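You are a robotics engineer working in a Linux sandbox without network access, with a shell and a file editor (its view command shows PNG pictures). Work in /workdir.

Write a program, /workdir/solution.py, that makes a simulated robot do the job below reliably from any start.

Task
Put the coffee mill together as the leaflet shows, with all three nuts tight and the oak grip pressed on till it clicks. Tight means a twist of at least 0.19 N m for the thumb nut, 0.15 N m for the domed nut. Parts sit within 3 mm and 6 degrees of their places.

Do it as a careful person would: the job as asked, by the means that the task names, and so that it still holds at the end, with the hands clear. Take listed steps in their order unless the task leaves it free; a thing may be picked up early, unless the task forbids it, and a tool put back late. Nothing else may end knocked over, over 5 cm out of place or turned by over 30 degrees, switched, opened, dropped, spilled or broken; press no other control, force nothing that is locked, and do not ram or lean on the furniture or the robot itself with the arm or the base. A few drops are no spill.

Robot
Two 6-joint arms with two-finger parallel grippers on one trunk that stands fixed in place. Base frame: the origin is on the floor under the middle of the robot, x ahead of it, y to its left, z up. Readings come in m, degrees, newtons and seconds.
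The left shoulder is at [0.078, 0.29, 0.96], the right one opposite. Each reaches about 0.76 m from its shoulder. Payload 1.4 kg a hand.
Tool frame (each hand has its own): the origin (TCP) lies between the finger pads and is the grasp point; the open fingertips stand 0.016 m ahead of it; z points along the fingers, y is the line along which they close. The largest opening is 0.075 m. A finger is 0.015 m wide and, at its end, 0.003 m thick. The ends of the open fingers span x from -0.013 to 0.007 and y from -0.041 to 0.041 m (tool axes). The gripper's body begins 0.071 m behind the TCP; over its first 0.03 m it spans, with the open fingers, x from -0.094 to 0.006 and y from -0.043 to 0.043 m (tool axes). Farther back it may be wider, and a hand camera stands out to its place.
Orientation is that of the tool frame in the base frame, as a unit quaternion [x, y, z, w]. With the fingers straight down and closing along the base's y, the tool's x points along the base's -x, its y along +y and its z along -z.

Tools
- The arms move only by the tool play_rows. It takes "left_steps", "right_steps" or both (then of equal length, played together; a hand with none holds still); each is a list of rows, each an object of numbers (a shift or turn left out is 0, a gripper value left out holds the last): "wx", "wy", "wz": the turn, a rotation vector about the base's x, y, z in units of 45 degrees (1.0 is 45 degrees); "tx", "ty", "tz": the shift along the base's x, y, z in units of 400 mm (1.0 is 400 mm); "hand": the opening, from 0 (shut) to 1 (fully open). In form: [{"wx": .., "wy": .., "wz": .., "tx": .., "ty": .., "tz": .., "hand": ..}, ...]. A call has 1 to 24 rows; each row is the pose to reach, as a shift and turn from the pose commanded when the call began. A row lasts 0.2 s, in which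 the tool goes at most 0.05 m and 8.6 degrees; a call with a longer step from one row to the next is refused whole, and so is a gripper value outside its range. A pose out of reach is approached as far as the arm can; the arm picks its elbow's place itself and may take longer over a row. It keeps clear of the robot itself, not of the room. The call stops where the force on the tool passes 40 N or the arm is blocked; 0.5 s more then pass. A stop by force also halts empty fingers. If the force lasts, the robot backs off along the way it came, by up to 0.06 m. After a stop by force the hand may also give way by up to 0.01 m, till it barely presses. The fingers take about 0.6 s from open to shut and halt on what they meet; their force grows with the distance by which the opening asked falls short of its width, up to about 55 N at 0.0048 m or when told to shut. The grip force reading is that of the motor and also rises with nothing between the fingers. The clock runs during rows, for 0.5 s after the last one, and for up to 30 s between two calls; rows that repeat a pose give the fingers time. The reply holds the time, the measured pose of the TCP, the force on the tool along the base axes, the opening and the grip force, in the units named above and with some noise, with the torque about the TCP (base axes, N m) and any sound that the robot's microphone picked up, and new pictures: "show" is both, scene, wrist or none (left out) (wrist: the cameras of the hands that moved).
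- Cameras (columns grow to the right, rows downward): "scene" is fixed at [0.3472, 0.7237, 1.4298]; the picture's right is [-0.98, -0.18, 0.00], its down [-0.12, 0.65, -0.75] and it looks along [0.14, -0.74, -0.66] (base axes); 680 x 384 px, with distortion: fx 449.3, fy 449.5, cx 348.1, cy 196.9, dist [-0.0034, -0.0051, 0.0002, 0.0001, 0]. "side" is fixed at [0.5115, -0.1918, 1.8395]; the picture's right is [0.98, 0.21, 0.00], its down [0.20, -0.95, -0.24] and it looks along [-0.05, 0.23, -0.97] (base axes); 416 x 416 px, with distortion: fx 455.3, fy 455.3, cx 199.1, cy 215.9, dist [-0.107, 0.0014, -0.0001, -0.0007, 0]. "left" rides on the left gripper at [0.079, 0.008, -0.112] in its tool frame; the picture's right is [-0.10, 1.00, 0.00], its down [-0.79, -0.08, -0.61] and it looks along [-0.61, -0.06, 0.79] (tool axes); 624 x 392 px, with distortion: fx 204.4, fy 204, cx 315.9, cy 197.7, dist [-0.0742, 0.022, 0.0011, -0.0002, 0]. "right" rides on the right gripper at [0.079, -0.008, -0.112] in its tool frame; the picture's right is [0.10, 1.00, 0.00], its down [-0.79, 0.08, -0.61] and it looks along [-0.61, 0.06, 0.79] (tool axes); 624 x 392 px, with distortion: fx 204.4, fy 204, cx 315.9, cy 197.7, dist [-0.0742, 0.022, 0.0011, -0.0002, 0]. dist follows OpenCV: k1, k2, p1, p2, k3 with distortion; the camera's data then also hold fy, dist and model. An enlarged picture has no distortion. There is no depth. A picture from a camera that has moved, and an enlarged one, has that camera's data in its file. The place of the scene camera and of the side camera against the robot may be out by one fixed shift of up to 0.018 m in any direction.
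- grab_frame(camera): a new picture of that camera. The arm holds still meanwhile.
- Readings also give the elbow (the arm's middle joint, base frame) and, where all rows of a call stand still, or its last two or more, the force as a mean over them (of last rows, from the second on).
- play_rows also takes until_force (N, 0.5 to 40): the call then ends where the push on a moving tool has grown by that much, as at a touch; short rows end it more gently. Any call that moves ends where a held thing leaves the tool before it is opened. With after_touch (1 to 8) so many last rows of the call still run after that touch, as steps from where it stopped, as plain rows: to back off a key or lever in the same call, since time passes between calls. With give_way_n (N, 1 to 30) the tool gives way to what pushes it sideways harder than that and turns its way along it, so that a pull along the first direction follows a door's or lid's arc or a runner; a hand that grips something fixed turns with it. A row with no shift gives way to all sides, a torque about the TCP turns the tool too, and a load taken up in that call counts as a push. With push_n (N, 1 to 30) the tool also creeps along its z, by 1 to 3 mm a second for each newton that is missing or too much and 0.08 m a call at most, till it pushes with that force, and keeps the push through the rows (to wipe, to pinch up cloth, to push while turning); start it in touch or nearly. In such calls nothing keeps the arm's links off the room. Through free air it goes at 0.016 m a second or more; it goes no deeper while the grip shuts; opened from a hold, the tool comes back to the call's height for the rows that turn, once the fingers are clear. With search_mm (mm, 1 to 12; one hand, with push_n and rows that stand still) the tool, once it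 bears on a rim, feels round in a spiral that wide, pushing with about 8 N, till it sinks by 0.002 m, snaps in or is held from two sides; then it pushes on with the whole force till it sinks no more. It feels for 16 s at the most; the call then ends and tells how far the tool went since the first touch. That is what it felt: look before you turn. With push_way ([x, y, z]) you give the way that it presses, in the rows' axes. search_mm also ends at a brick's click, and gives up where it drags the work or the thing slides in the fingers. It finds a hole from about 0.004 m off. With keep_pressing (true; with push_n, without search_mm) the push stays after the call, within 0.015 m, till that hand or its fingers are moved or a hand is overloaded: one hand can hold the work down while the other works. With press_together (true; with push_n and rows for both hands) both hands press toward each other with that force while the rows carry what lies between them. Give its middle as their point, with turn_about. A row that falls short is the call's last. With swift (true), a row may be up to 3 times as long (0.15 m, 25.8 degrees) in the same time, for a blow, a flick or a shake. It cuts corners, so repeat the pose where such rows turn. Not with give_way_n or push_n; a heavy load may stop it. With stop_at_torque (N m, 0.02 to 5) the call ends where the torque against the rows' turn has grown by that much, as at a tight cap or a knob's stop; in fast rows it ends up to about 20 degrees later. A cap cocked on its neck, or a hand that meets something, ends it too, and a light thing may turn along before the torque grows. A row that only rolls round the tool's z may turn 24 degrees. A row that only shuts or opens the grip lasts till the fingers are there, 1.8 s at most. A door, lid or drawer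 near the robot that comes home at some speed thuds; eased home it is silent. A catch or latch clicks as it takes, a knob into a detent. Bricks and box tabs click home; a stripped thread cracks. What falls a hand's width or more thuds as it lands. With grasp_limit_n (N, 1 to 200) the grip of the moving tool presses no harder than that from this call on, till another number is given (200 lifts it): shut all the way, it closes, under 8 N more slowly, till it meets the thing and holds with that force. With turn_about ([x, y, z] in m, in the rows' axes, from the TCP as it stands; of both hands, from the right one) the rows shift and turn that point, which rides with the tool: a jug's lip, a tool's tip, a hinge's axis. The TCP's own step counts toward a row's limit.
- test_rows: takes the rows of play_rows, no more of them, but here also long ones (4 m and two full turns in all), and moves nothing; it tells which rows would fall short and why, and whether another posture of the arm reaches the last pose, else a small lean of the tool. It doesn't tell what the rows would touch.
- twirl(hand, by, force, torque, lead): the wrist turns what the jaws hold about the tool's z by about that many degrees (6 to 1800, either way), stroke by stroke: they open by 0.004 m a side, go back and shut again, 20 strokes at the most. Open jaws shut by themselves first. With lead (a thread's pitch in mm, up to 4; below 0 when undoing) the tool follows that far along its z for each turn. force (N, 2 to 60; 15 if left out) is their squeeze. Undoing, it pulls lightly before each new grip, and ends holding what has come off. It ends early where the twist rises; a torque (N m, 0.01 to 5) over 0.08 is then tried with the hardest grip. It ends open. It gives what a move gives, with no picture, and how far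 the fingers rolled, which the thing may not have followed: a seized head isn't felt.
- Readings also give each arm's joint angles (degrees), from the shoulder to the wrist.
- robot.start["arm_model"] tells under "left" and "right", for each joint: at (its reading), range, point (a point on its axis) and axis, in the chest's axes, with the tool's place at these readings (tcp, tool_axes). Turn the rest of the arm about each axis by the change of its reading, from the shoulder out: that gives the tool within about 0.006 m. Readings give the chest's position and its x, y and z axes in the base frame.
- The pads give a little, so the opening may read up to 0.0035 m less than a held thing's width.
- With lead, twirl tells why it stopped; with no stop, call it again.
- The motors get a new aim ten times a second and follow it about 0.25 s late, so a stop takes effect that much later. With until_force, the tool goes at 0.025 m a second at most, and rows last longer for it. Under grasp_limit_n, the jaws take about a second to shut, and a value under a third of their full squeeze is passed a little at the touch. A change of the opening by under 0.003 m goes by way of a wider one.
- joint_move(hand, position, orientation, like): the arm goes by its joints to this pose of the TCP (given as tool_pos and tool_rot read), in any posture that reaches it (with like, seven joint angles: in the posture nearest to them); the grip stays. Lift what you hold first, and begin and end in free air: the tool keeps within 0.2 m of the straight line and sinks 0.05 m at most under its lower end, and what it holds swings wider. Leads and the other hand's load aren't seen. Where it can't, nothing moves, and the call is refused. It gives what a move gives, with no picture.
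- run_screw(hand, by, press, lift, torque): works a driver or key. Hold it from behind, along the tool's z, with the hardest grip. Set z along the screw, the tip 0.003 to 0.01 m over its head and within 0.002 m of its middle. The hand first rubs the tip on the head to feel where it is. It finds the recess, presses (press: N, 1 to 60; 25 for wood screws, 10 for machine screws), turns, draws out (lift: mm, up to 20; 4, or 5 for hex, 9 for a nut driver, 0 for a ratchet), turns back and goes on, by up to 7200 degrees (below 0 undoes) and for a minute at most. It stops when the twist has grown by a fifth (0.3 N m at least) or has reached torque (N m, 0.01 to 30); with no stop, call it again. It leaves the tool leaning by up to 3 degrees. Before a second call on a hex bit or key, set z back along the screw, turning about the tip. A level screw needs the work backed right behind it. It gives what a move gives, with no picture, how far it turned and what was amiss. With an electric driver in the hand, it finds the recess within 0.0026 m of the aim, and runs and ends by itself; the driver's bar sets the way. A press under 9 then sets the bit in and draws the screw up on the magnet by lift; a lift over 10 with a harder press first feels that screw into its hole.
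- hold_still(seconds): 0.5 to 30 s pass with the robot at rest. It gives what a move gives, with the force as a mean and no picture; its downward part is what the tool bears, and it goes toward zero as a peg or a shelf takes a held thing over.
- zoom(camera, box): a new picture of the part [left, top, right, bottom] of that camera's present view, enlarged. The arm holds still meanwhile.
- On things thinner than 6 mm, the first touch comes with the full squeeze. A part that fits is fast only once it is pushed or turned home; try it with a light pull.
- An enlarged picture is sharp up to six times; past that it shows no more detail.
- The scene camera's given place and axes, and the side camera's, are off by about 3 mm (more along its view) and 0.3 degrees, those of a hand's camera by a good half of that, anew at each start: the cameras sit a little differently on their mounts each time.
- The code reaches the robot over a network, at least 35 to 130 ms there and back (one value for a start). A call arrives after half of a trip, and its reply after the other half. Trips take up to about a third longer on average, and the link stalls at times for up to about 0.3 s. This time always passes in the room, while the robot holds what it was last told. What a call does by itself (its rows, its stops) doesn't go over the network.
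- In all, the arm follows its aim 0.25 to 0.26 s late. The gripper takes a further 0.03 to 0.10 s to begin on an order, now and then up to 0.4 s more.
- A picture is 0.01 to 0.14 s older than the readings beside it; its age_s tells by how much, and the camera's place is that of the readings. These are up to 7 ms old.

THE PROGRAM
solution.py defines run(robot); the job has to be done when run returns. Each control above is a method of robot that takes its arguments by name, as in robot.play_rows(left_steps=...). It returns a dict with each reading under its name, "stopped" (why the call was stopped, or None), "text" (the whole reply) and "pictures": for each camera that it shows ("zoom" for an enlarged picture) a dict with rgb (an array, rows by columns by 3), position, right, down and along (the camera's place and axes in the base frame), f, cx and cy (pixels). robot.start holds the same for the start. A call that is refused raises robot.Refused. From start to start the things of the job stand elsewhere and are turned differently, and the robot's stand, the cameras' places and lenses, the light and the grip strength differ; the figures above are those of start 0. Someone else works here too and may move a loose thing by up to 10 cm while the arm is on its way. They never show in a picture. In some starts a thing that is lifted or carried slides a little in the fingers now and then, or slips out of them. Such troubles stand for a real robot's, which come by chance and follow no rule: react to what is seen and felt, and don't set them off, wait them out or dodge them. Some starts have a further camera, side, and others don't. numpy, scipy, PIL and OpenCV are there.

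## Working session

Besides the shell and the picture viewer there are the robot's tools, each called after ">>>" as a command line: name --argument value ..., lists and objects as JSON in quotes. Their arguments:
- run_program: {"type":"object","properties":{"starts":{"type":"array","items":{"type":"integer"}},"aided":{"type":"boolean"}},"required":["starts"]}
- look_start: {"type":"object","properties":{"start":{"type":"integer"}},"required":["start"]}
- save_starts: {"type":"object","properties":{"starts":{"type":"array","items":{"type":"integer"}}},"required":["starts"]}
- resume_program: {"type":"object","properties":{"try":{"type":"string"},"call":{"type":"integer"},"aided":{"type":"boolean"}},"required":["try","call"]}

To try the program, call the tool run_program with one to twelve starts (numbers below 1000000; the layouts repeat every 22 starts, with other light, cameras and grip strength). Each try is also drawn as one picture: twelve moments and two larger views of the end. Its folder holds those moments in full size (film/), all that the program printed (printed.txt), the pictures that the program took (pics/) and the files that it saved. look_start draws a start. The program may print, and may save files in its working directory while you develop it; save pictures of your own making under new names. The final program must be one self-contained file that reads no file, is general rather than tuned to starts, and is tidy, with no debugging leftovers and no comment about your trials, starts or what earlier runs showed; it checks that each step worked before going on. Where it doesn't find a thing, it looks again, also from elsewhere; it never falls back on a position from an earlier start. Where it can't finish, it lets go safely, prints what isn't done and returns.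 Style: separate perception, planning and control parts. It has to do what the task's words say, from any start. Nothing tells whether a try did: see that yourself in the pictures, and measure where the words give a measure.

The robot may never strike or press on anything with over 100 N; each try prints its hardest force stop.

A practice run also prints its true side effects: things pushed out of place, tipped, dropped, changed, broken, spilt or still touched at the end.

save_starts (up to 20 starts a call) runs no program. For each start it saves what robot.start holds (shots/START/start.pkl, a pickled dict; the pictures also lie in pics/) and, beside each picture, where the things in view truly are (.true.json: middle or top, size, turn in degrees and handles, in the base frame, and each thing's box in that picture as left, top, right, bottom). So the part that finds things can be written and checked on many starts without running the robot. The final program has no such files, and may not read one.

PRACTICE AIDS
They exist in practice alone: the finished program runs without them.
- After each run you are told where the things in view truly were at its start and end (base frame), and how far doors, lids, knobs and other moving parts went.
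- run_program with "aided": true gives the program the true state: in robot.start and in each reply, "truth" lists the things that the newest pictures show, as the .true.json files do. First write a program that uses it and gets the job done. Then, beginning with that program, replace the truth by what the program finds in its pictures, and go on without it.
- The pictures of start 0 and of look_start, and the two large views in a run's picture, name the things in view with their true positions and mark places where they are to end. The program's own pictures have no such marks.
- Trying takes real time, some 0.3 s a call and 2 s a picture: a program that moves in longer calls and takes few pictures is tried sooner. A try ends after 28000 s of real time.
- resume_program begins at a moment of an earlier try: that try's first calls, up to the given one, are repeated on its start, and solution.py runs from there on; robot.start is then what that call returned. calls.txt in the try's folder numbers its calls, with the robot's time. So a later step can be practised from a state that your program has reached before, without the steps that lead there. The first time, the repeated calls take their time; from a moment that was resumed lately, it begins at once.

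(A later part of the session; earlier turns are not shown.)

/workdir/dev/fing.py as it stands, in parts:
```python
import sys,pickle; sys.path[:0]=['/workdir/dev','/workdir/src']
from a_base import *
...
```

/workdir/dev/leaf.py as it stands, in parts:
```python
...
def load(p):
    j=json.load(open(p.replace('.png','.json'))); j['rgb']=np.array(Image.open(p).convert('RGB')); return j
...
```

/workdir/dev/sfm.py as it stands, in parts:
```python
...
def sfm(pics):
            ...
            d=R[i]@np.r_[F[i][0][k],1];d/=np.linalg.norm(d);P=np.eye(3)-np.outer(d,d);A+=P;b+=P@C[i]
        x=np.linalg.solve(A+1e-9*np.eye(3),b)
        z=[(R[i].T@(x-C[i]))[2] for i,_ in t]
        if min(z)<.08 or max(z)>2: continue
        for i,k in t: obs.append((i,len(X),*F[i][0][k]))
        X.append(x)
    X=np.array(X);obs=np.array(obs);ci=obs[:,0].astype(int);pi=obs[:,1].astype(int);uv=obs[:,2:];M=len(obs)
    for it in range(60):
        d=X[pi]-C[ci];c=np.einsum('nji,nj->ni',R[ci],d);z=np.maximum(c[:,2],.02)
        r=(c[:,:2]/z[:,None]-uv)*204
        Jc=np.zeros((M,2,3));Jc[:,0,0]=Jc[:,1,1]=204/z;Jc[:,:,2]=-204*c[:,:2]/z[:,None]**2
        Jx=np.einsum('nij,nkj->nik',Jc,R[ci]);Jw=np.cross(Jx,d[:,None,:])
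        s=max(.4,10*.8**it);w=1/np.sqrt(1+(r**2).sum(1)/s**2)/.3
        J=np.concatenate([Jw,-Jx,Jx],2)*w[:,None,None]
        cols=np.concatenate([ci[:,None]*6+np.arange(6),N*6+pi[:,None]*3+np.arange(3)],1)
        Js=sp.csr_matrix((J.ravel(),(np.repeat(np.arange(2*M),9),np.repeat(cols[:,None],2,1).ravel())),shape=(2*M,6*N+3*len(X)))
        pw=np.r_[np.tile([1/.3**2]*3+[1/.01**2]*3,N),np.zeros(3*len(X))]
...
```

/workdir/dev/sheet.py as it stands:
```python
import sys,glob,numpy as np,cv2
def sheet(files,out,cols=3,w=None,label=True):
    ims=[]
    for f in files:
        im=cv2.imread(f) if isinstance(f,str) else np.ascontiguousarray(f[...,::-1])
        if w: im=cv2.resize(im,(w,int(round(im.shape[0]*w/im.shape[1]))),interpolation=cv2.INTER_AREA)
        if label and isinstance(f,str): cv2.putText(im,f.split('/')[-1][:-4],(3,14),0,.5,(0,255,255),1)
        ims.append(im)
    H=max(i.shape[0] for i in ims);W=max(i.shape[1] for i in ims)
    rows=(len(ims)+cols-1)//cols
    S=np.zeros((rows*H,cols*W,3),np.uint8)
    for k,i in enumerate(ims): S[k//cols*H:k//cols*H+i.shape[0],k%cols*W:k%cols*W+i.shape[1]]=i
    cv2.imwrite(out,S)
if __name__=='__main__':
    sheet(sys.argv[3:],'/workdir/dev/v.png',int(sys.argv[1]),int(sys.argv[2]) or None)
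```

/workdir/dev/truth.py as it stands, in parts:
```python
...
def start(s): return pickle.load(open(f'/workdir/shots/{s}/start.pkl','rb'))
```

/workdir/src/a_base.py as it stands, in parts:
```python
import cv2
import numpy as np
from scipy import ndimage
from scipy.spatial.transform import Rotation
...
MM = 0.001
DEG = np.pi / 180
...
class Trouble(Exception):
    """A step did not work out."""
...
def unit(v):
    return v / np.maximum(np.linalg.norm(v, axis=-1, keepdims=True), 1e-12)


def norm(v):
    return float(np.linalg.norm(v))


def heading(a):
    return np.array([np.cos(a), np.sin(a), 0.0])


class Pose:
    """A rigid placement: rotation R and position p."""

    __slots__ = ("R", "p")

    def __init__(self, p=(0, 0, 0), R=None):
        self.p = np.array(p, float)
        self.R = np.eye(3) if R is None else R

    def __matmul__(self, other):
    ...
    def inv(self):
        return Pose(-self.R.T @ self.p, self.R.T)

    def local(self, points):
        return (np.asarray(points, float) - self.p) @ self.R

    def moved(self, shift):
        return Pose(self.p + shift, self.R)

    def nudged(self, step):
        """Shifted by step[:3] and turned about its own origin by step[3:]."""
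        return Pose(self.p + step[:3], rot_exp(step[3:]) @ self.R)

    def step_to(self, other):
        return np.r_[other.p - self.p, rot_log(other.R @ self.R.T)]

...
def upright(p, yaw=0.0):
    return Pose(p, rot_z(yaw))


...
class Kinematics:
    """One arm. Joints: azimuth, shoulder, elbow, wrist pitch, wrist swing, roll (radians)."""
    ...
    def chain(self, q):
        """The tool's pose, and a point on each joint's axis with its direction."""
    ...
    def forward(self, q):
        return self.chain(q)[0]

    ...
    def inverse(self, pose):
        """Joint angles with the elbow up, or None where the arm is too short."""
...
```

```bash
cd /workdir; cat > src/b_shapes.py <<'EOF'
from a_base import *


# ======================================================================================
# Shapes
# ======================================================================================

class Shape:
    """A rigid thing in its own frame, built in mm from turned and flat-sided solids.

    Its edges carry a weight that tells how surely they show in a picture."""

    def __init__(self):
        self.bands = np.zeros((0, 7))
        self.edges = np.zeros((0, 7))
        self.hulls = []
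        self.solids = []

    def circle(self, r, z, weight=1.0, at=(0, 0)):
        a = np.linspace(0, 2 * np.pi, int(max(16, 3 * r)), endpoint=False)
        points = np.c_[at[0] + r * np.cos(a), at[1] + r * np.sin(a), np.full(len(a), z)] * MM
        self.edges = np.r_[self.edges, np.c_[points, -np.sin(a), np.cos(a), 0 * a, np.full(len(a), weight)]]
        return self

    def line(self, corners, weight=1.0, step=3.0):
        corners = np.array(corners, float)
        for a, b in zip(corners, corners[1:]):
            n = int(max(3, norm(b - a) / step))
            points = (a + np.outer((np.arange(n) + 0.5) / n, b - a)) * MM
            self.edges = np.r_[self.edges, np.c_[points, np.tile([*unit(b - a), weight], (n, 1))]]
        return self

    def frame(self, x, y, z, weight=1.0, step=3.0):
        return self.line([(x[i], y[j], z) for i, j in ((0, 0), (1, 0), (1, 1), (0, 1), (0, 0))], weight, step)

    def turned(self, profile, at=(0, 0), outline=0.5):
        """A solid of revolution: (r, z, edge weight) from the bottom, up the outside and back in."""
        for (r0, z0, _), (r1, z1, _) in zip(profile, profile[1:]):
            band = np.array([*at, r0, z0, r1, z1 + 0.01 * (z1 == z0)]) * MM
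            self.bands = np.r_[self.bands, [[*band, outline * (z1 - z0 > 1.5)]]]
        for r, z, weight in profile:
            if weight:
                self.circle(r, z, weight, at)
        a = np.linspace(0, 2 * np.pi, 24, endpoint=False)
        self.solids.append(MM * np.concatenate(
            [np.c_[at[0] + r * np.cos(a), at[1] + r * np.sin(a), 0 * a + z] for r, z, _ in profile]))
        return self

    def hull(self, corners):
        corners = np.array(corners, float) * MM
        self.hulls.append(np.unique(np.round(ConvexHull(corners).equations, 7), axis=0))
        self.solids.append(corners)
        return self

    def block(self, x, y, z, top=0.0, sides=0.0, bottom=0.0):
        self.hull([(a, b, c) for a in x for b in y for c in z])
        for height, weight in ((z[1], top), (z[0], bottom)):
            if weight:
                self.frame(x, y, height, weight)
        if sides:
            for a in x:
                for b in y:
                    self.line([(a, b, z[0]), (a, b, z[1])], sides)
        return self

    @cached_property
    def corners(self):
        return np.concatenate(self.solids)

    @cached_property
    def centre(self):
        return (self.corners.min(0) + self.corners.max(0)) / 2

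    @cached_property
    def radius(self):
        return float(np.linalg.norm(self.corners - self.centre, axis=1).max())

    @cached_property
    def skin(self):
        """Points over the surface of the solids, a few millimetres apart."""
        points = []
        for solid in self.solids:
            for a, b, c in solid[ConvexHull(solid).simplices]:
                n = int(max(norm(b - a), norm(c - a), norm(c - b)) / (3 * MM)) + 1
                i, j = np.triu_indices(n + 1)
                points.append(a + np.outer(i / n, b - a) + np.outer((n - j) / n, c - a))
        points = np.concatenate(points)
        kept = np.unique(np.floor(points / (5 * MM)).astype(int), axis=0, return_index=True)[1]
        return np.concatenate([points[kept]] + [s[ConvexHull(s).vertices] for s in self.solids if len(s) < 20])

    def contour(self, eye):
        """The edges, with the outlines that the turned solids show to an eye."""
        found = [self.edges]
        for x, y, r0, z0, r1, z1, weight in self.bands[self.bands[:, 6] > 0]:
            away = np.hypot(eye[0] - x, eye[1] - y)
            cos = (r0 + (r1 - r0) / (z1 - z0) * (eye[2] - z0)) / max(away, 1e-6)
            if abs(cos) > 0.95:
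                continue
            n = int(max(2, (z1 - z0) / (2.5 * MM)))
            for side in (-1, 1):
                out = heading(np.arctan2(eye[1] - y, eye[0] - x) + side * np.arccos(cos))
                a, b = [x, y, z0] + r0 * out, [x, y, z1] + r1 * out
                points = a + np.outer((np.arange(n) + 0.5) / n, b - a)
                found.append(np.c_[points, np.tile([*unit(b - a), weight], (n, 1))])
        return np.concatenate(found)

    def hides(self, points, eye):
        """Which of the points lie behind this shape, seen from the eye."""
        rays = unit(eye - points)
        gap = self.centre - points
        along = np.maximum((gap * rays).sum(1), 0)
        near = np.flatnonzero(np.linalg.norm(gap - along[:, None] * rays, axis=1) < self.radius)
        hidden = np.zeros(len(points), bool)
        o, d = points[near], rays[near]
        far = np.linalg.norm(eye - o, axis=1)
        for planes in self.hulls:
            rate = d @ planes[:, :3].T
            t = -(o @ planes[:, :3].T + planes[:, 3] + 0.1 * MM) / np.where(np.abs(rate) < 1e-9, 1e-9, rate)
            enter = np.where(rate < 0, t, 0).max(1)
            leave = np.where(rate >= 0, t, far[:, None]).min(1)
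            hidden[near] |= (enter < leave) & (leave > 0.5 * MM)
        if len(self.bands):
            x, y, r0, z0, r1, z1, _ = self.bands.T
            slope = (r1 - r0) / (z1 - z0)
            ox, oy, r = o[:, :1] - x, o[:, 1:2] - y, r0 + slope * (o[:, 2:] - z0)
            rise = slope * d[:, 2:]
            A = (d[:, :2] ** 2).sum(1)[:, None] - rise ** 2 + 1e-12
            B = ox * d[:, :1] + oy * d[:, 1:2] - r * rise
            square = B ** 2 - A * (ox ** 2 + oy ** 2 - r ** 2)
            for sign in (-1, 1):
                t = (-B + sign * np.sqrt(np.maximum(square, 0))) / A
                s = (o[:, 2:] + t * d[:, 2:] - z0) / (z1 - z0)
                hidden[near] |= ((square > 0) & (s >= 0) & (s <= 1) & (t > 0.7 * MM) & (t < far[:, None])).any(1)
        return hidden


class Body:
    """A shape at a pose."""

    def __init__(self, shape, pose):
        self.shape, self.pose = shape, pose

    @property
    def centre(self):
        return self.pose(self.shape.centre)


def finger(sign):
    corners = [(-7, 0, 17), (5.5, 0, 17), (-7, 3, 17), (5.5, 3, 17), (7.5, 0, 0), (7.5, 0, -70), (7.5, 25, -70),
               (7.5, 25, -45), (-94, 0, -62), (-94, 0, -70), (-94, 20, -70)]
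    return Shape().hull(np.array(corners) * [1, sign, 1])


FINGERS = {sign: finger(sign) for sign in (-1, 1)}
PALM = (Shape().block((-95, 8), (-46, 46), (-90, -66)).block((-95, -70), (-20, 20), (-120, -90))
        .turned([(0, -200, 0), (30, -200, 0), (30, -90, 0), (0, -90, 0)], at=(-44, 0)))
CAMERA = Shape().block((68, 104), (-22, 22), (-140, -104)).block((-16, 68), (-12, 12), (-140, -118))


def gripper(tool, opening):
    return [Body(PALM, tool)] + [Body(shape, tool @ Pose([0, sign * opening / 2, 0])) for sign, shape in FINGERS.items()]
EOF
cat > src/d_vision.py <<'EOF'
from c_parts import *


# ======================================================================================
# Perception: pictures and the fitting of shapes to them
# ======================================================================================

def camera_pose(picture):
    u, _, vt = np.linalg.svd(np.column_stack([picture["right"], picture["down"], picture["along"]]))
    return Pose(picture["position"], u @ vt)


class View:
    """A picture without distortion, the pose of its camera, and the bodies that ride with it."""

    def __init__(self, rgb, f, centre, pose, riders=()):
        self.rgb, self.f, self.centre, self.pose, self.riders = rgb, f, np.array(centre), pose, riders
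        self.size = np.array(rgb.shape[1::-1])

    @classmethod
    def of(cls, picture, pose, riders=()):
        rgb, f, cx, cy = np.ascontiguousarray(picture["rgb"]), picture["f"], picture["cx"], picture["cy"]
        if np.any(picture.get("dist", 0)):
            K = np.array([[f, 0, cx], [0, picture.get("fy", f), cy], [0, 0, 1]])
            maps = cv2.initUndistortRectifyMap(K, np.array(picture["dist"], float), None,
                                               np.array([[f, 0, cx], [0, f, cy], [0, 0, 1]]), rgb.shape[1::-1], cv2.CV_32FC1)
            rgb = cv2.remap(rgb, *maps, cv2.INTER_CUBIC, borderMode=cv2.BORDER_REPLICATE)
        return cls(rgb, f, (cx, cy), pose, riders)

    def shrunk(self, k):
        if k == 1:
            return self
        w, h = self.size // k
        rgb = cv2.resize(self.rgb[:h * k, :w * k], (w, h), interpolation=cv2.INTER_AREA)
        return View(rgb, self.f / k, (self.centre + 0.5) / k - 0.5, self.pose, self.riders)

    def project(self, points):
        c = self.pose.local(points)
        return c[..., :2] / np.maximum(c[..., 2:], 1e-3) * self.f + self.centre

    def rays(self, pixels):
        c = (np.asarray(pixels, float) - self.centre) / self.f
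        return unit(np.concatenate([c, np.ones_like(c[..., :1])], -1)) @ self.pose.R.T

    def inside(self, pixels, margin=0):
        return ((pixels >= margin) & (pixels <= self.size - 1 - margin)).all(-1)

    def scale(self, point):
        """Pixels for a metre at that point."""
        return self.f / max(self.pose.local(point)[2], 0.02)

    def flow(self, points):
        """How the pixels move as the points do."""
        c = self.pose.local(points)
        depth = np.maximum(c[:, 2], 1e-3)[:, None, None]
        return self.f / depth * (self.pose.R.T[:2] - c[:, :2, None] / depth * self.pose.R.T[2])

    def sees(self, points, bodies):
        seen = self.inside(self.project(points), 2)
        for body in [*self.riders, *bodies]:
            if seen.any():
                seen[seen] = ~body.shape.hides(body.pose.local(points[seen]), body.pose.local(self.pose.p))
        return seen

    def sample(self, pixels):
        pixels = pixels.astype(np.float32)
        return cv2.remap(self.rgb.astype(np.float32), pixels[..., 0], pixels[..., 1], cv2.INTER_CUBIC,
                         borderMode=cv2.BORDER_REPLICATE)


def edge_field(rgb):
    """The strength of the edges, levelled off, times the cosine and sine of twice their direction."""
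    image = cv2.GaussianBlur(rgb.astype(np.float32), (0, 0), 0.7)
    gx, gy = cv2.Sobel(image, -1, 1, 0, scale=1 / 8), cv2.Sobel(image, -1, 0, 1, scale=1 / 8)
    add = np.ones((1, 3), np.float32)
    c, s = cv2.transform(gx * gx - gy * gy, add), cv2.transform(2 * gx * gy, add)
    return np.dstack([c, s]) / (cv2.magnitude(c, s) + 60)[..., None]


def splat(pixels, values, size):
    """An image with the values spread at the pixels."""
    image = np.zeros((size[1] + 1, size[0] + 1, values.shape[1]), np.float32)
    low = np.floor(pixels).astype(int)
    for step in ((0, 0), (0, 1), (1, 0), (1, 1)):
        share = np.prod(1 - np.abs(pixels - low - step), axis=1)
        np.add.at(image, (low[:, 1] + step[1], low[:, 0] + step[0]), values * share[:, None])
    return image


class Outline:
    """The edge points of some bodies that a view shows."""

    def __init__(self, bodies, view, others=()):
        rows = []
        for body in bodies:
            edges = body.shape.contour(body.pose.local(view.pose.p))
            rows.append(np.c_[body.pose(edges[:, :3]), edges[:, 3:6] @ body.pose.R.T, edges[:, 6]])
        rows = np.concatenate(rows)
        rows = rows[view.sees(rows[:, :3], [*bodies, *others])]
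        self.points, self.pixels, self.flow = rows[:, :3], view.project(rows[:, :3]), view.flow(rows[:, :3])
        along = np.einsum("nij,nj->ni", self.flow, rows[:, 3:6])
        length = np.linalg.norm(along, axis=1) / np.maximum(np.linalg.norm(self.flow, axis=(1, 2)), 1e-9)
        self.weight = rows[:, 6] * np.clip(2 * length, 0, 1)
        self.tangent = unit(along)
        self.normal = self.tangent[:, ::-1] * [1, -1]

    def template(self):
        x, y = self.normal.T
        return np.c_[x * x - y * y, 2 * x * y] * (self.weight / self.weight.sum())[:, None]

    def jacobian(self, pivot):
        """How far each point moves across its edge with a shift, and a turn about the pivot."""
        across = np.einsum("ni,nij->nj", self.normal, self.flow)
        return np.c_[across, np.cross(self.points - pivot, across)]

    def peaks(self, view, reach):
        """Places and strengths of the edges that the picture shows across each point."""
        steps = np.arange(-reach - 1, reach + 1.1, 0.5)
        across = self.pixels[:, None] + steps[:, None] * self.normal[:, None]
        strips = view.sample(np.concatenate([across + k * self.tangent[:, None] for k in (-1.2, 0, 1.2)], 1))
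        profile = strips.reshape(len(across), 3, len(steps), 3).mean(1)
        rise = np.linalg.norm(profile[:, 2:] - profile[:, :-2], axis=2)
        before, here, after = rise[:, :-2], rise[:, 1:-1], rise[:, 2:]
        peak = (here >= before) & (here > after)
        place = steps[2:-2] + 0.25 * (after - before) / np.maximum(2 * here - before - after, 1e-6)
        return np.where(peak, place, 1e3), np.where(peak, here ** 2 / (here ** 2 + 8.0 ** 2), 0)


def spread(shift, turn, R=np.eye(3)):
    """Covariance of a pose from its errors along (mm) and about (degrees) the axes R."""
    cov = np.zeros((6, 6))
    cov[:3, :3] = R @ np.diag((np.ones(3) * shift * MM) ** 2) @ R.T
    cov[3:, 3:] = R @ np.diag((np.ones(3) * turn * DEG) ** 2) @ R.T
    return cov


class Fit:
    """The pose of a group of bodies, drawn from a first guess towards the edges in pictures.

    The quality is the share of the expected edges that were met."""

    def __init__(self, bodies, cov, others=()):
        self.guess = self.pose = bodies[0].pose
        self.members = [(body.shape, self.pose.inv() @ body.pose) for body in bodies]
        self.prior, self.cov, self.others = cov, cov, others
        self.quality = self.shown = 0.0

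    @property
    def bodies(self):
        return [Body(shape, self.pose @ pose) for shape, pose in self.members]

    def slide(self, view):
        """Shift the outline over the picture to where it matches best."""
        outline = Outline(self.bodies, view, self.others)
        if outline.weight.sum() < 3:
            return self
        flow = view.flow(outline.points.mean(0)[None])[0]
        cov = flow @ self.prior[:3, :3] @ flow.T
        reach = int(3 * np.sqrt(np.linalg.eigvalsh(cov)[-1])) + 2
        low = np.floor(outline.pixels.min(0)).astype(int)
        size = np.ceil(outline.pixels.max(0)).astype(int) - low + 1
        field = cv2.copyMakeBorder(edge_field(view.rgb), reach, reach + 2, reach, reach + 2, cv2.BORDER_CONSTANT)
        field = field[low[1]:low[1] + size[1] + 1 + 2 * reach, low[0]:low[0] + size[0] + 1 + 2 * reach]
        score = cv2.matchTemplate(field, splat(outline.pixels - low, outline.template(), size), cv2.TM_CCORR)
        shifts = np.dstack(np.meshgrid(*[np.arange(-reach, reach + 1)] * 2))
        score = score - 0.008 * np.einsum("yxi,ij,yxj->yx", shifts, np.linalg.inv(cov + np.eye(2)), shifts)
        best = shifts[np.unravel_index(score.argmax(), score.shape)]
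        self.pose = self.pose.moved(self.prior[:3, :3] @ flow.T @ np.linalg.solve(cov, best))
        return self

    def refine(self, views, reach=4, rounds=2):
        stiffness = np.linalg.inv(self.prior)
        for slack in np.geomspace(reach / 2, 0.9, rounds):
            outlines = [(Outline(self.bodies, view, self.others), view) for view in views]
            outlines = [(o, view) for o, view in outlines if o.weight.sum() > 2]
            if not outlines:
                self.quality = self.shown = 0.0
                return self
            J = np.concatenate([o.jacobian(self.pose.p) for o, _ in outlines])
            weight = np.concatenate([o.weight for o, _ in outlines])
            place, strength = (np.concatenate(x) for x in zip(*[o.peaks(view, reach) for o, view in outlines]))
            trust = weight / weight.sum() * min(weight.sum(), 40) / 0.3 ** 2
            gone, step, rows = self.guess.step_to(self.pose), np.zeros(6), np.arange(len(J))
            for width in np.geomspace(slack, max(slack / 2, 0.7), 5):
                pull = strength / (1 + ((place - (J @ step)[:, None]) / width) ** 2) ** 2
                chosen = pull.argmax(1)
                w = trust * pull[rows, chosen]
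                H = J.T * w @ J + stiffness
                step = np.linalg.solve(H, J.T @ (w * place[rows, chosen]) - stiffness @ gone)
            met = (strength * np.exp(-0.5 * (place - (J @ step)[:, None]) ** 2)).max(1)
            self.pose, self.cov = self.pose.nudged(step), np.linalg.inv(H)
            self.quality, self.shown = float(met @ weight / weight.sum()), float(weight.sum())
        return self

    def locate(self, view):
        """Search a coarse copy of the picture, then refine in ever finer ones."""
        first = self.bodies[0]
        k = int(np.clip(first.shape.radius * view.scale(first.centre) / 35, 1, 4))
        self.slide(view.shrunk(k))
        for level in sorted({k, max(k // 2, 1), 1}, reverse=True):
            self.refine([view.shrunk(level)])
        return self
EOF
sed -i 's/^import cv2$/from functools import cached_property\n\nimport cv2/; s/^from scipy import ndimage$/from scipy import ndimage\nfrom scipy.spatial import ConvexHull/' src/a_base.py; head -12 src/a_base.py
cat > dev/dims.py <<'EOF'
"""parametric shapes for measuring"""
from b_shapes import *
def box(p):
    s=Shape();bx,by,bz,x,y0,y1,z,ow,oz,sx,sz,pr,nw,nw2,nl,sy=[p[k] for k in 'bx by bz x y0 y1 z ow oz sx sz pr nw nw2 nl sy'.split()]
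    s.block((-bx,bx),(-by,by),(0,bz),1,.5,.5)
    s.block((-x,x),(y0,y1),(oz,z),top=1).block((-x,-ow),(y0,y1),(bz,oz)).block((ow,x),(y0,y1),(bz,oz)).block((-ow,ow),(y1-10,y1),(bz,oz))
    for a in(-x,x):
        for b in(y0,y1): s.line([(a,b,bz),(a,b,z)],.7)
    s.line([(-ow,y0,bz),(-ow,y0,oz),(ow,y0,oz),(ow,y0,bz)],.7)
    s.line([(-ow,y0,bz),(-x,y0,bz),(-x,y1,bz),(x,y1,bz),(x,y0,bz),(ow,y0,bz)],.3)
    s.circle(pr,z,1,(0,sy))
    s.line([(-nw,sy-pr,z),(-nw,sy-nl,z),(nw,sy-nl,z),(nw,sy-pr,z)],1,1);s.line([(-nw2,sy+pr,z),(-nw2,sy+nl,z),(nw2,sy+nl,z),(nw2,sy+pr,z)],1,1)
    s.line([(-p['px'],y0,p['p0']),(p['px'],y0,p['p0']),(p['px'],y0,p['p1']),(-p['px'],y0,p['p1']),(-p['px'],y0,p['p0'])],1)
    s.circle(p['hr'],p['pz'],1,(0,sy))
    for a in(-sx,sx): s.turned([(p['sr'],z,0),(p['sr'],p['tz'],.5),(p['sr'],sz-1,0),(2,sz,.5),(0,sz,0)],at=(a,sy),outline=1)
    return s
P0=dict(box=dict(bx=74,by=76,bz=10,x=65,y0=-66,y1=66,z=83,ow=43,oz=52,sx=54,sz=153,pr=23.5,nw=4.5,nw2=4.5,nl=29.5,sy=0,px=28,p0=60,p1=76,hr=4,pz=70,sr=3,tz=138))
EOF
echo "from b_shapes import *" > src/c_parts.py
cat > dev/draw.py <<'EOF'
import sys,pickle; sys.path[:0]=['/workdir/dev','/workdir/src']
from d_vision import *
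from sheet import sheet
np.set_printoptions(precision=2,suppress=True,linewidth=170)
def draw(view,groups,k=2,crop=None,others=(),size=None,text=None):
    """groups: list of lists of bodies"""
    im=cv2.resize(view.rgb,None,fx=k,fy=k,interpolation=cv2.INTER_CUBIC);allp=[]
    cols=[(255,0,0),(0,255,255),(255,0,255),(0,0,255),(255,255,0)]
    for i,g in enumerate(groups):
        o=Outline(g,view,others)
        for p in (o.pixels+.5)*k-.5: cv2.circle(im,(int(p[0]*16),int(p[1]*16)),12,cols[i%5],-1,cv2.LINE_AA,4);allp.append(p)
    if crop and allp:
        allp=np.array(allp);lo=np.maximum(allp.min(0)-crop,0).astype(int);hi=(allp.max(0)+crop).astype(int)
        im=im[lo[1]:hi[1],lo[0]:hi[0]]
    if size:
        s=min(size[0]/im.shape[1],size[1]/im.shape[0]);im=cv2.resize(im,None,fx=s,fy=s,interpolation=cv2.INTER_AREA if s<1 else cv2.INTER_CUBIC)
    im=np.ascontiguousarray(im)
    if text: cv2.putText(im,text,(3,16),0,.55,(255,255,0),1,cv2.LINE_AA)
    return im
EOF
cat > dev/m1.py <<'EOF'
from draw import *
import dims,time
d=pickle.load(open('/workdir/runs/007_start0/d.pkl','rb'))
def view(i):
    n,p,log=d[i];T=Pose(log['p'],log['R']);return View.of(p,camera_pose(p),gripper(T,.075))
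if __name__=='__main__':
    print([(i,x[0],int(x[1]['f'])) for i,x in enumerate(d)])
    ims=[]
    for i in (0,1,2,5,8,9):
        v=view(i);t=time.time()
        F=Fit([Body(dims.box(dims.P0['box']),upright([.532,.122,.74],-94*DEG))],spread(15,4)).locate(v).refine([v],6,3).refine([v])
        print(i,F.quality,F.shown,F.guess.step_to(F.pose)/([MM]*3+[DEG]*3),time.time()-t)
        ims.append(draw(v,[F.bodies],3,30,size=(620,520)))
    sheet(ims,'/workdir/dev/v.png',3)
EOF
python3 dev/m1.py
```

```text
from functools import cached_property

import cv2
import numpy as np
from scipy import ndimage
from scipy.spatial import ConvexHull
from scipy.spatial.transform import Rotation

cv2.setNumThreads(1)

MM = 0.001
DEG = np.pi / 180
[(0, 'full', 204), (1, 'boxtop', 592), (2, 'front', 380), (3, 'crank', 560), (4, 'ring', 554), (5, 'full', 204), (6, 'stud', 1178), (7, 'stud', 1190), (8, 'front', 377), (9, 'studs', 382), (10, 'full', 204), (11, 'pocket', 725), (12, 'pocket2', 377), (13, 'grip', 1093), (14, 'wheel', 1090), (15, 'spacer', 1077), (16, 'full', 204), (17, 'hopper', 573), (18, 'grip', 1144), (19, 'full', 204), (20, 'drawer', 285), (21, 'full', 204), (22, 'drawer', 383), (23, 'full', 204), (24, 'full', 204), (25, 'ring', 580), (26, 'crank', 381), (27, 'nut', 982), (28, 'full', 204), (29, 'full', 204), (30, 'spring', 963), (31, 'dome', 986), (32, 'nut', 995), (33, 'spacer', 770), (34, 'collar', 989), (35, 'full', 204), (36, 'bridge', 482), (37, 'full', 204), (38, 'sp_top', 996), (39, 'sp_bot', 751), (40, 'sp', 284), (41, 'bridge', 466)]
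0 0.797122052423412 555.3151993821148 [ 0.23 -2.69  2.03 -0.51  1.39 -0.6 ] 0.07027673721313477
1 0.7181045776187462 475.50860229327253 [ 0.15 -1.94  2.61 -0.26  1.51 -0.56] 0.06769847869873047
2 0.744241356968367 532.0281726725075 [-1.21 -1.3   3.34  0.03  1.85 -0.34] 0.06996726989746094
5 0.7181841315113532 570.8903629592405 [-0.18 -4.55  4.88 -0.61  1.43 -1.08] 0.06111454963684082
8 0.6935260111317156 567.2722057249691 [-0.63 -3.71  5.28 -0.31  1.54 -0.89] 0.07244300842285156
9 0.7708722910549441 459.2495776382859 [ 1.46 -3.73  3.97 -0.17  1.11 -0.95] 0.06165814399719238
```

View /workdir/dev/v.png

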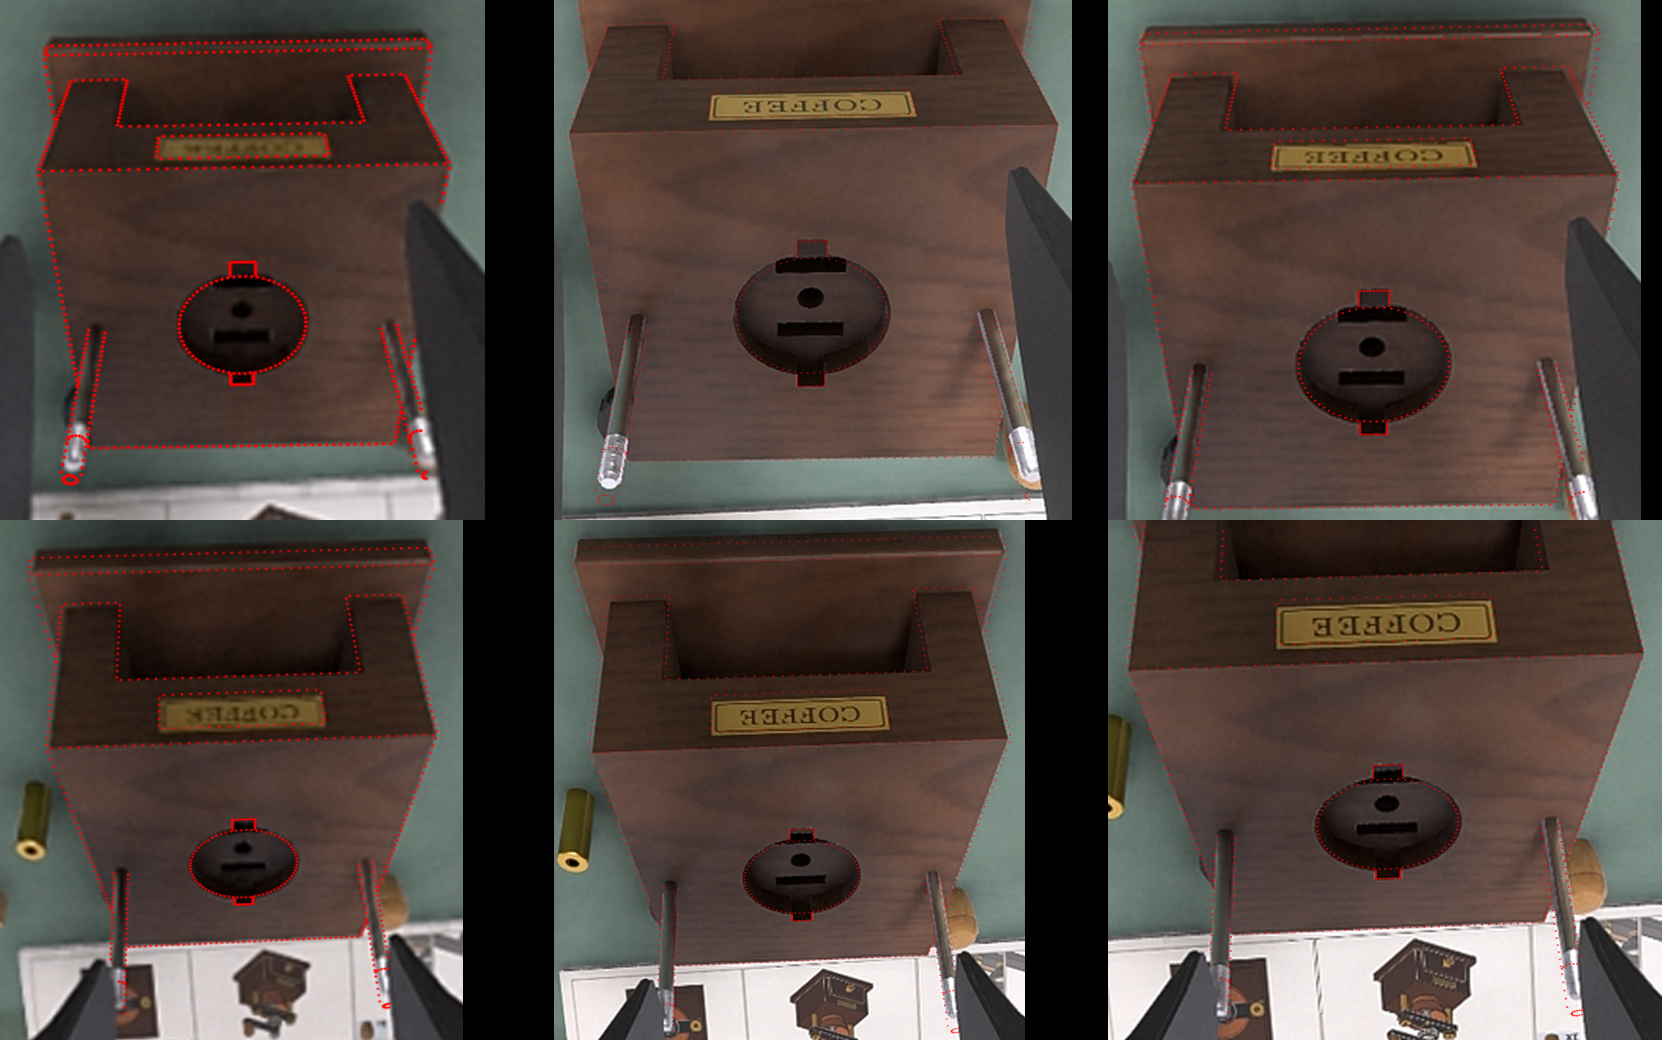

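```bash
cd /workdir; cat > dev/pfit.py <<'EOF'
from draw import *
def pfit(make,P,obs,free,cov,iters=8,sig=3.,reach=5,verbose=True,shared=False):
    """obs: list of [view,pose,others]; each with own pose unless shared"""
    P={k:v+1e-2*(k in free)*.37 for k,v in P.items()};P0=dict(P);n=len(free);g0=[o[1] for o in obs]
    for it in range(iters):
        S=make(P);Sd=[make({**P,k:P[k]+1e-4}) for k in free]
        N=n+6*(1 if shared else len(obs));H=np.zeros((N,N));g=np.zeros(N);Q=[]
        H[:n,:n]=np.eye(n)/sig**2;g[:n]=-np.array([P[k]-P0[k] for k in free])/sig**2
        width=max(.7,2.5*.7**it)
        for j,(v,T,oth) in enumerate(obs):
            b=[Body(S,T)];o=Outline(b,v,oth)
            if len(o.points)<5: Q.append(0);continue
            eye=T.local(v.pose.p);E=S.contour(eye);seen=v.sees(T(E[:,:3]),[*b,*oth])
            J6=o.jacobian(T.p);Jp=np.zeros((len(J6),n))
            for k,s in enumerate(Sd):
                E2=s.contour(eye)
                if len(E2)==len(E): Jp[:,k]=(J6[:,:3]*(((E2-E)[seen,:3])@T.R.T)).sum(1)/1e-4
            pl,st=o.peaks(v,reach);pull=st/(1+(pl/width)**2)**2;c=pull.argmax(1);r=pl[np.arange(len(c)),c];w=pull.max(1)*o.weight/.3**2*.3
            Q.append((st*np.exp(-.5*pl**2)).max(1)@o.weight/o.weight.sum())
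            jj=0 if shared else j
            idx=np.r_[np.arange(n),n+6*jj+np.arange(6)];J=np.c_[Jp,J6]
            H[np.ix_(idx,idx)]+=J.T*w@J;g[idx]+=J.T@(w*r)
        for j in range(1 if shared else len(obs)):
            s=slice(n+6*j,n+6*j+6);I=np.linalg.inv(cov);H[s,s]+=I;g[s]-=I@g0[j].step_to(obs[j][1])
        x=np.linalg.solve(H,g)
        for k,f in enumerate(free): P[f]+=x[k]
        for j,o in enumerate(obs): jj=0 if shared else j;o[1]=o[1].nudged(x[n+6*jj:n+6*jj+6])
    sd=np.sqrt(np.diag(np.linalg.inv(H))[:n])
    if verbose: print('Q',np.round(Q,2)[:14]);print(' '.join(f'{k}={P[k]:.2f}({s:.2f})' for k,s in zip(free,sd)))
    return P
EOF
cat > dev/m2.py <<'EOF'
from pfit import *
from m1 import view,d
import dims
P=dict(dims.P0['box']);P.update(z=86,oz=55,p0=65,p1=80,tz=138,pz=73,bz=12,pr=24,nl=30)
obs=[];vs=[view(i) for i in (0,1,2,5,8,9,10,12,16,19,20,21,23,24,28,35,37)]
D=pickle.load(open('/workdir/runs/006_start0/d.pkl','rb'));print(type(D),type(D[0]),len(D[0]))
S=dims.box(P)
for v in vs:
    F=Fit([Body(S,upright([.532,.122,.74],-94*DEG))],spread(15,4)).locate(v).refine([v],6,3).refine([v])
    if F.quality>.55: obs.append([v,F.pose,()])
print(len(obs))
free=[k for k in P if k not in('bx',)]
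for r in range(2): P=pfit(dims.box,P,obs,free,spread(20,5),iters=8,reach=6)
S=dims.box(P)
sheet([draw(o[0],[[Body(S,o[1])]],2,30,size=(620,520)) for o in [obs[i] for i in(1,4,5,7,10,-1)]],'/workdir/dev/v.png',3)
EOF
python3 dev/m2.py
```

```text
Traceback (most recent call last):
  File "/workdir/dev/m2.py", line 6, in <module>
    D=pickle.load(open('/workdir/runs/006_start0/d.pkl','rb'));print(type(D),type(D[0]),len(D[0]))
                                                                                  ~^^^
KeyError: 0
```

View /workdir/dev/v.png

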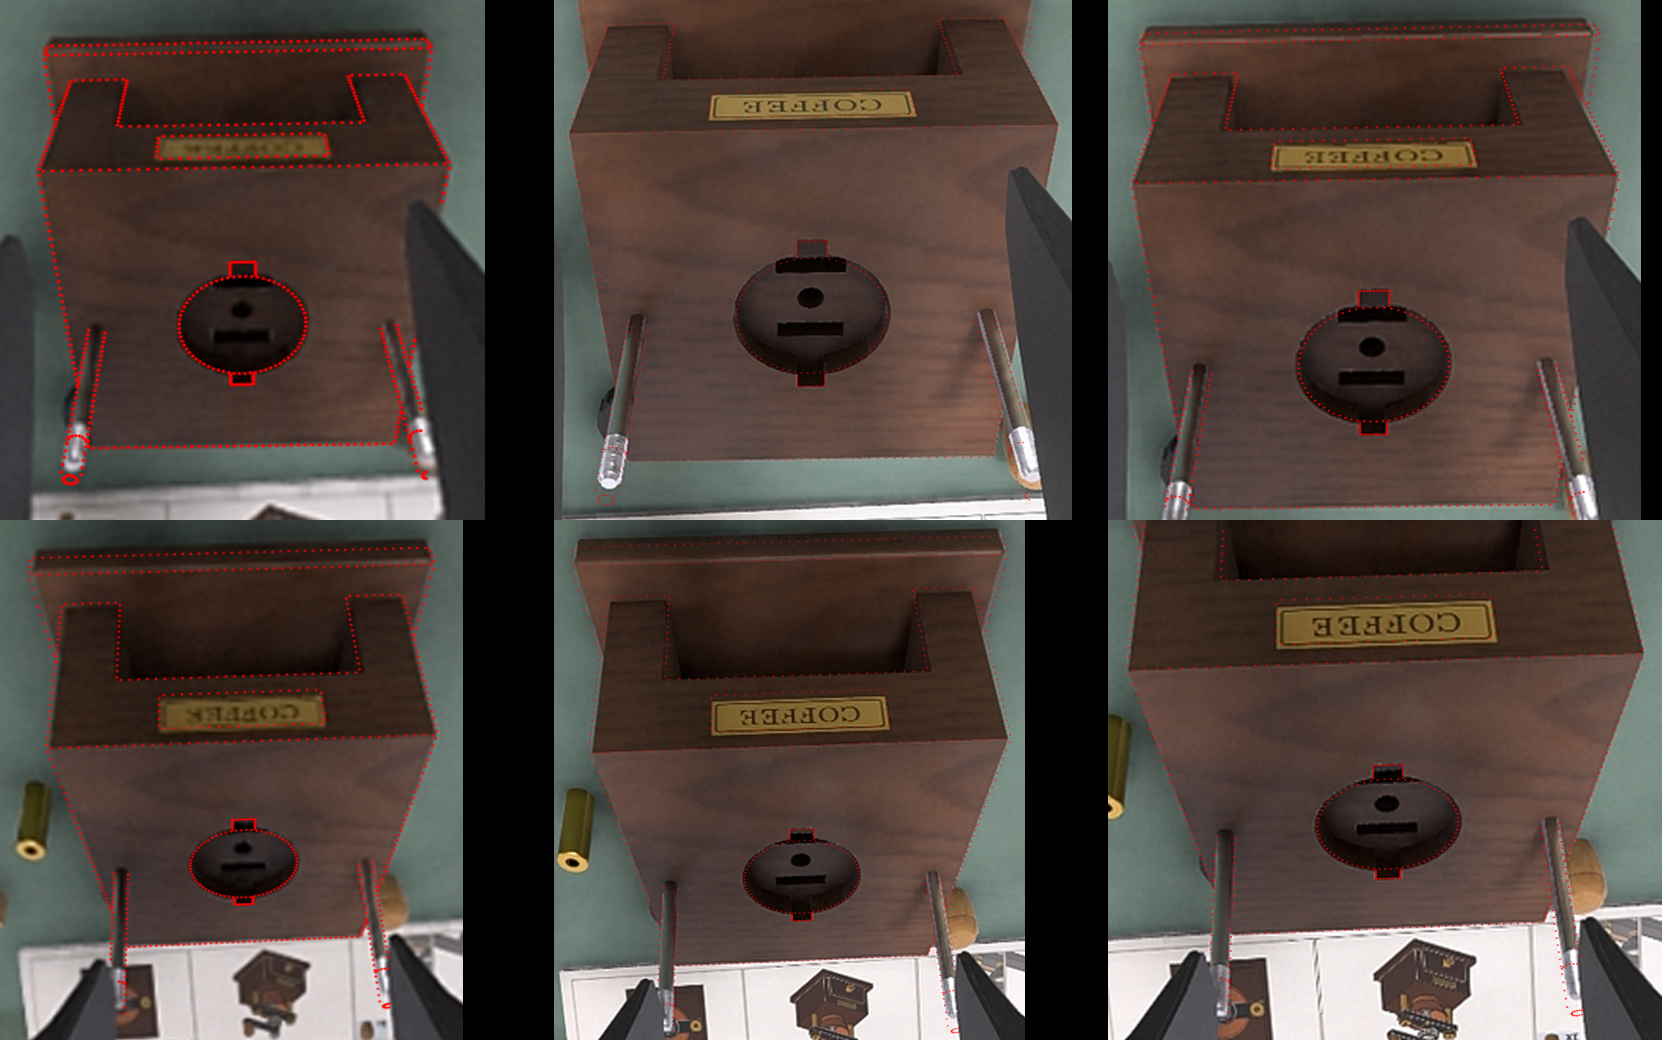

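```bash
cd /workdir; python3 -c "
import pickle
D=pickle.load(open('runs/006_start0/d.pkl','rb'));print(D.keys())
for k,v in D.items(): print(k,type(v),len(v), (list(v[0].keys()) if isinstance(v,list) and isinstance(v[0],dict) else ''))
"
cat > src/e_calib.py <<'EOF'
from d_vision import *


# ======================================================================================
# Perception: where the hands and their cameras truly are
# ======================================================================================

class Calibration:
    """The true poses of a tool and its camera, from the joint readings.

    Its values: shift and turn of the arm's foot, joint offsets, their sag under the hand's
    weight, and shift and turn of the camera on its mount."""

    FOOT, OFFSET, SAG, MOUNT = slice(0, 6), slice(6, 12), slice(12, 18), slice(18, 24)
    ERRORS = np.r_[[20 * MM] * 3, [3 * DEG] * 3, [3 * DEG] * 6, np.array([1e-3, 3, 3, 6, 6, 1e-3]) * DEG,
                   [1.7 * MM] * 3, [0.17 * DEG] * 3]

    def __init__(self, side, start):
        self.arm = Kinematics(side, start)
        self.values = np.zeros(24)
        self.world = Pose()
        self.given_mount = self.arm.forward(self.arm.joints(start)).inv() @ camera_pose(start["pictures"][side])

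    @property
    def mount(self):
        return self.given_mount.nudged(self.values[self.MOUNT])

    @property
    def foot(self):
        return self.world @ Pose(self.arm.base).nudged(self.values[self.FOOT]) @ Pose(-self.arm.base)

    def bend(self, q):
        pose, points, axes = self.arm.chain(q)
        lever = pose([-0.04, 0, -0.1]) - points
        return self.values[self.OFFSET] + self.values[self.SAG] * (lever[:, 0] * axes[:, 1] - lever[:, 1] * axes[:, 0])

    def tool(self, q):
        return self.foot @ self.arm.forward(q + self.bend(q))

    def camera(self, q):
        return self.tool(q) @ self.mount

    def joints(self, pose):
        """The readings at which the tool truly has this pose, or None."""
        true = self.arm.inverse(self.foot.inv() @ pose)
        return None if true is None else true - self.bend(true - self.values[self.OFFSET])

    def sensitivity(self, q):
        """How the camera's pose changes with each value."""
        before, columns = self.camera(q), []
        for i in range(len(self.values)):
            self.values[i] += 1e-5
            after = self.camera(q)
            self.values[i] -= 1e-5
            turn = after.R @ before.R.T
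            columns.append([*(after.p - before.p), turn[2, 1], turn[0, 2], turn[1, 0]])
        return np.array(columns).T / 1e-5


def free_mask(view):
    """The pixels that the gripper leaves free."""
    mask = np.full(view.rgb.shape[:2], 255, np.uint8)
    for body in view.riders:
        for solid in body.shape.solids:
            corners = body.pose(solid)
            pixels = view.project(corners[view.pose.local(corners)[:, 2] > 0.01])
            if len(pixels) > 2:
                cv2.fillConvexPoly(mask, cv2.convexHull(np.clip(pixels, -4000, 4000).astype(np.int32)), 0)
    return cv2.erode(mask, np.ones((9, 9), np.uint8))


def feature_tracks(views):
    """Spots that several views share: for each sighting its view, its spot and its pixel."""
    sift, pixels, looks = cv2.SIFT_create(700, contrastThreshold=0.015), [], []
    for view in views:
        keys, look = sift.detectAndCompute(cv2.cvtColor(view.rgb, cv2.COLOR_RGB2GRAY), free_mask(view))
        pixels.append(np.array([key.pt for key in keys]).reshape(-1, 2) - 0.25)
        looks.append(unit(np.sqrt(look)) if keys else np.zeros((0, 128), np.float32))
    first = np.cumsum([0] + [len(p) for p in pixels])
    links = [np.zeros((0, 2), int)]
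    for i, j in combinations([k for k in range(len(views)) if len(pixels[k]) > 20], 2):
        apart = 1 - looks[i] @ looks[j].T
        two = np.partition(apart, 1, axis=1)
        b = apart.argmin(1)
        a = np.flatnonzero((two[:, 0] < 0.55 * two[:, 1]) & (apart.argmin(0)[b] == np.arange(len(b))))
        if len(a) < 14:
            continue
        rays = [(pixels[k][n] - views[k].centre) / views[k].f for k, n in ((i, a), (j, b[a]))]
        good = cv2.findEssentialMat(*rays, np.eye(3), cv2.RANSAC, 0.99, 1 / views[i].f, 60)[1]
        if good is not None and good.sum() >= 12:
            links.append(np.c_[first[i] + a, first[j] + b[a]][good[:, 0] > 0])
    links = np.concatenate(links)
    graph = sparse.coo_matrix((np.ones(len(links)), links.T), shape=(first[-1],) * 2)
    spot = sparse.csgraph.connected_components(graph, directed=False)[1]
    seen_in = np.repeat(np.arange(len(views)), np.diff(first))
    count = np.bincount(spot)
    distinct = np.bincount(np.unique(spot * len(views) + seen_in) // len(views))
    keep = ((count >= 3) & (count == distinct))[spot]
    return seen_in[keep], np.unique(spot[keep], return_inverse=True)[1], np.concatenate(pixels)[keep]


def sum_by(index, values, count):
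    total = np.zeros((count, *values.shape[1:]))
    np.add.at(total, index, values)
    return total


def calibrate(shots):
    """Adjust the calibrations until the views agree on the spots they share.

    Each shot is (calibration, joints, view). Sets the views' poses; returns the spots' places."""
    views = [view for _, _, view in shots]
    arms = list(dict.fromkeys(calibration for calibration, _, _ in shots))
    seen_in, spot, pixels = feature_tracks(views)
    if len(spot) < 100:
        raise Trouble("the pictures share too few spots to calibrate the arms")
    n, count, size = len(views), spot.max() + 1, len(Calibration.ERRORS)
    f = np.array([view.f for view in views])[seen_in, None]
    seen = (pixels - np.array([view.centre for view in views])[seen_in]) / f
    play = np.zeros((n, 6))
    stiffness = np.r_[np.tile(Calibration.ERRORS, len(arms)), np.tile([0.6 * MM] * 3 + [0.2 * DEG] * 3, n)] ** -2
    R, eye = np.array([view.pose.R for view in views]), np.array([view.pose.p for view in views])
    rays = np.einsum("nij,nj->ni", R[seen_in], unit(np.c_[seen, np.ones(len(seen))]))
    across = np.eye(3) - rays[:, :, None] * rays[:, None]
    far = eye[seen_in] + 0.5 * rays
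    places = np.linalg.solve(sum_by(spot, across + 0.01 * np.eye(3), count),
                             sum_by(spot, across @ eye[seen_in, :, None] + 0.01 * far[..., None], count))[..., 0]
    for turn, slack in enumerate(np.r_[np.geomspace(20, 0.5, 22), [0.5] * 4]):
        if turn < 4 or turn % 4 == 0:
            M = np.c_[np.zeros((6 * n, size * len(arms))), np.eye(6 * n)]
            for i, (calibration, q, _) in enumerate(shots):
                M[6 * i:6 * i + 6, size * arms.index(calibration):][:, :size] = calibration.sensitivity(q)
        offset = places[spot] - eye[seen_in]
        c = np.einsum("nji,nj->ni", R[seen_in], offset)
        depth = np.maximum(c[:, 2:], 0.03)
        miss = (seen - c[:, :2] / depth) * f
        w = 1 / (0.5 * np.sqrt(1 + (miss ** 2).sum(1, keepdims=True) / slack ** 2))
        axes = R[seen_in].transpose(0, 2, 1)
        A = (f * w / depth)[..., None] * (axes[:, :2] - (c[:, :2] / depth)[..., None] * axes[:, 2:])
        B = np.concatenate([-A, np.cross(A, offset[:, None])], 2)
        At, Bt, r = A.transpose(0, 2, 1), B.transpose(0, 2, 1), (miss * w)[..., None]
        loose = np.linalg.inv(sum_by(spot, At @ A, count) + 300 * np.eye(3))
        tie = np.zeros((count, n, 6, 3))
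        tie[spot, seen_in] = Bt @ A
        tie = tie.reshape(count, 6 * n, 3)
        pull = sum_by(spot, At @ r, count)
        eased = tie @ loose
        H = block_diag(*sum_by(seen_in, Bt @ B, n)) - np.tensordot(eased, tie, ((0, 2), (0, 2)))
        g = sum_by(seen_in, Bt @ r, n).ravel() - (eased @ pull).sum(0)[:, 0]
        for i, (calibration, q, view) in enumerate(shots):
            tip = view.pose(calibration.mount.inv().p)
            J = np.c_[np.eye(3), np.cross(np.eye(3), tip - view.pose.p).T] / (10 * MM)
            H[6 * i:6 * i + 6, 6 * i:6 * i + 6] += J.T @ J
            g[6 * i:6 * i + 6] += J.T @ (calibration.arm.forward(q).p - tip) / (10 * MM)
        values = np.r_[np.concatenate([calibration.values for calibration in arms]), play.ravel()]
        step = np.linalg.solve(M.T @ H @ M + np.diag(stiffness), M.T @ g - stiffness * values)
        places += (loose @ (pull - tie.transpose(0, 2, 1) @ (M @ step)[:, None]))[..., 0]
        play += step[-6 * n:].reshape(n, 6)
        for i, calibration in enumerate(arms):
            calibration.values += step[size * i:size * (i + 1)]
        for i, (calibration, q, view) in enumerate(shots):
            view.move_to(calibration.camera(q).nudged(play[i]))
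            R[i], eye[i] = view.pose.R, view.pose.p
    worst = np.zeros(count)
    np.maximum.at(worst, spot, np.linalg.norm(miss, axis=1))
    calibrate.debug = play, np.linalg.norm(miss, axis=1), np.bincount(seen_in, minlength=n)
    return places[(worst < 1.0) & (np.trace(loose, axis1=1, axis2=2) < (4 * MM) ** 2)]
EOF
python3 - <<'EOF'
import re
p='/workdir/src/a_base.py';s=open(p).read()
s=s.replace("from functools import cached_property\n","from functools import cached_property\nfrom itertools import combinations\n").replace("from scipy import ndimage\n","from scipy import ndimage, sparse\nfrom scipy.linalg import block_diag\n")
open(p,'w').write(s)
p='/workdir/src/d_vision.py';s=open(p).read()
s=s.replace('''    def shrunk(self, k):''','''    def move_to(self, pose):
        change = pose @ self.pose.inv()
        self.pose, self.riders = pose, [Body(body.shape, change @ body.pose) for body in self.riders]

    def shrunk(self, k):''')
open(p,'w').write(s)
EOF
```

```text
dict_keys(['out', 'start'])
out <class 'list'> 29 ['cp', 'cR', 'p', 'R', 'q', 'f', 't', 'pic', 'el']
start <class 'dict'> 23 
```

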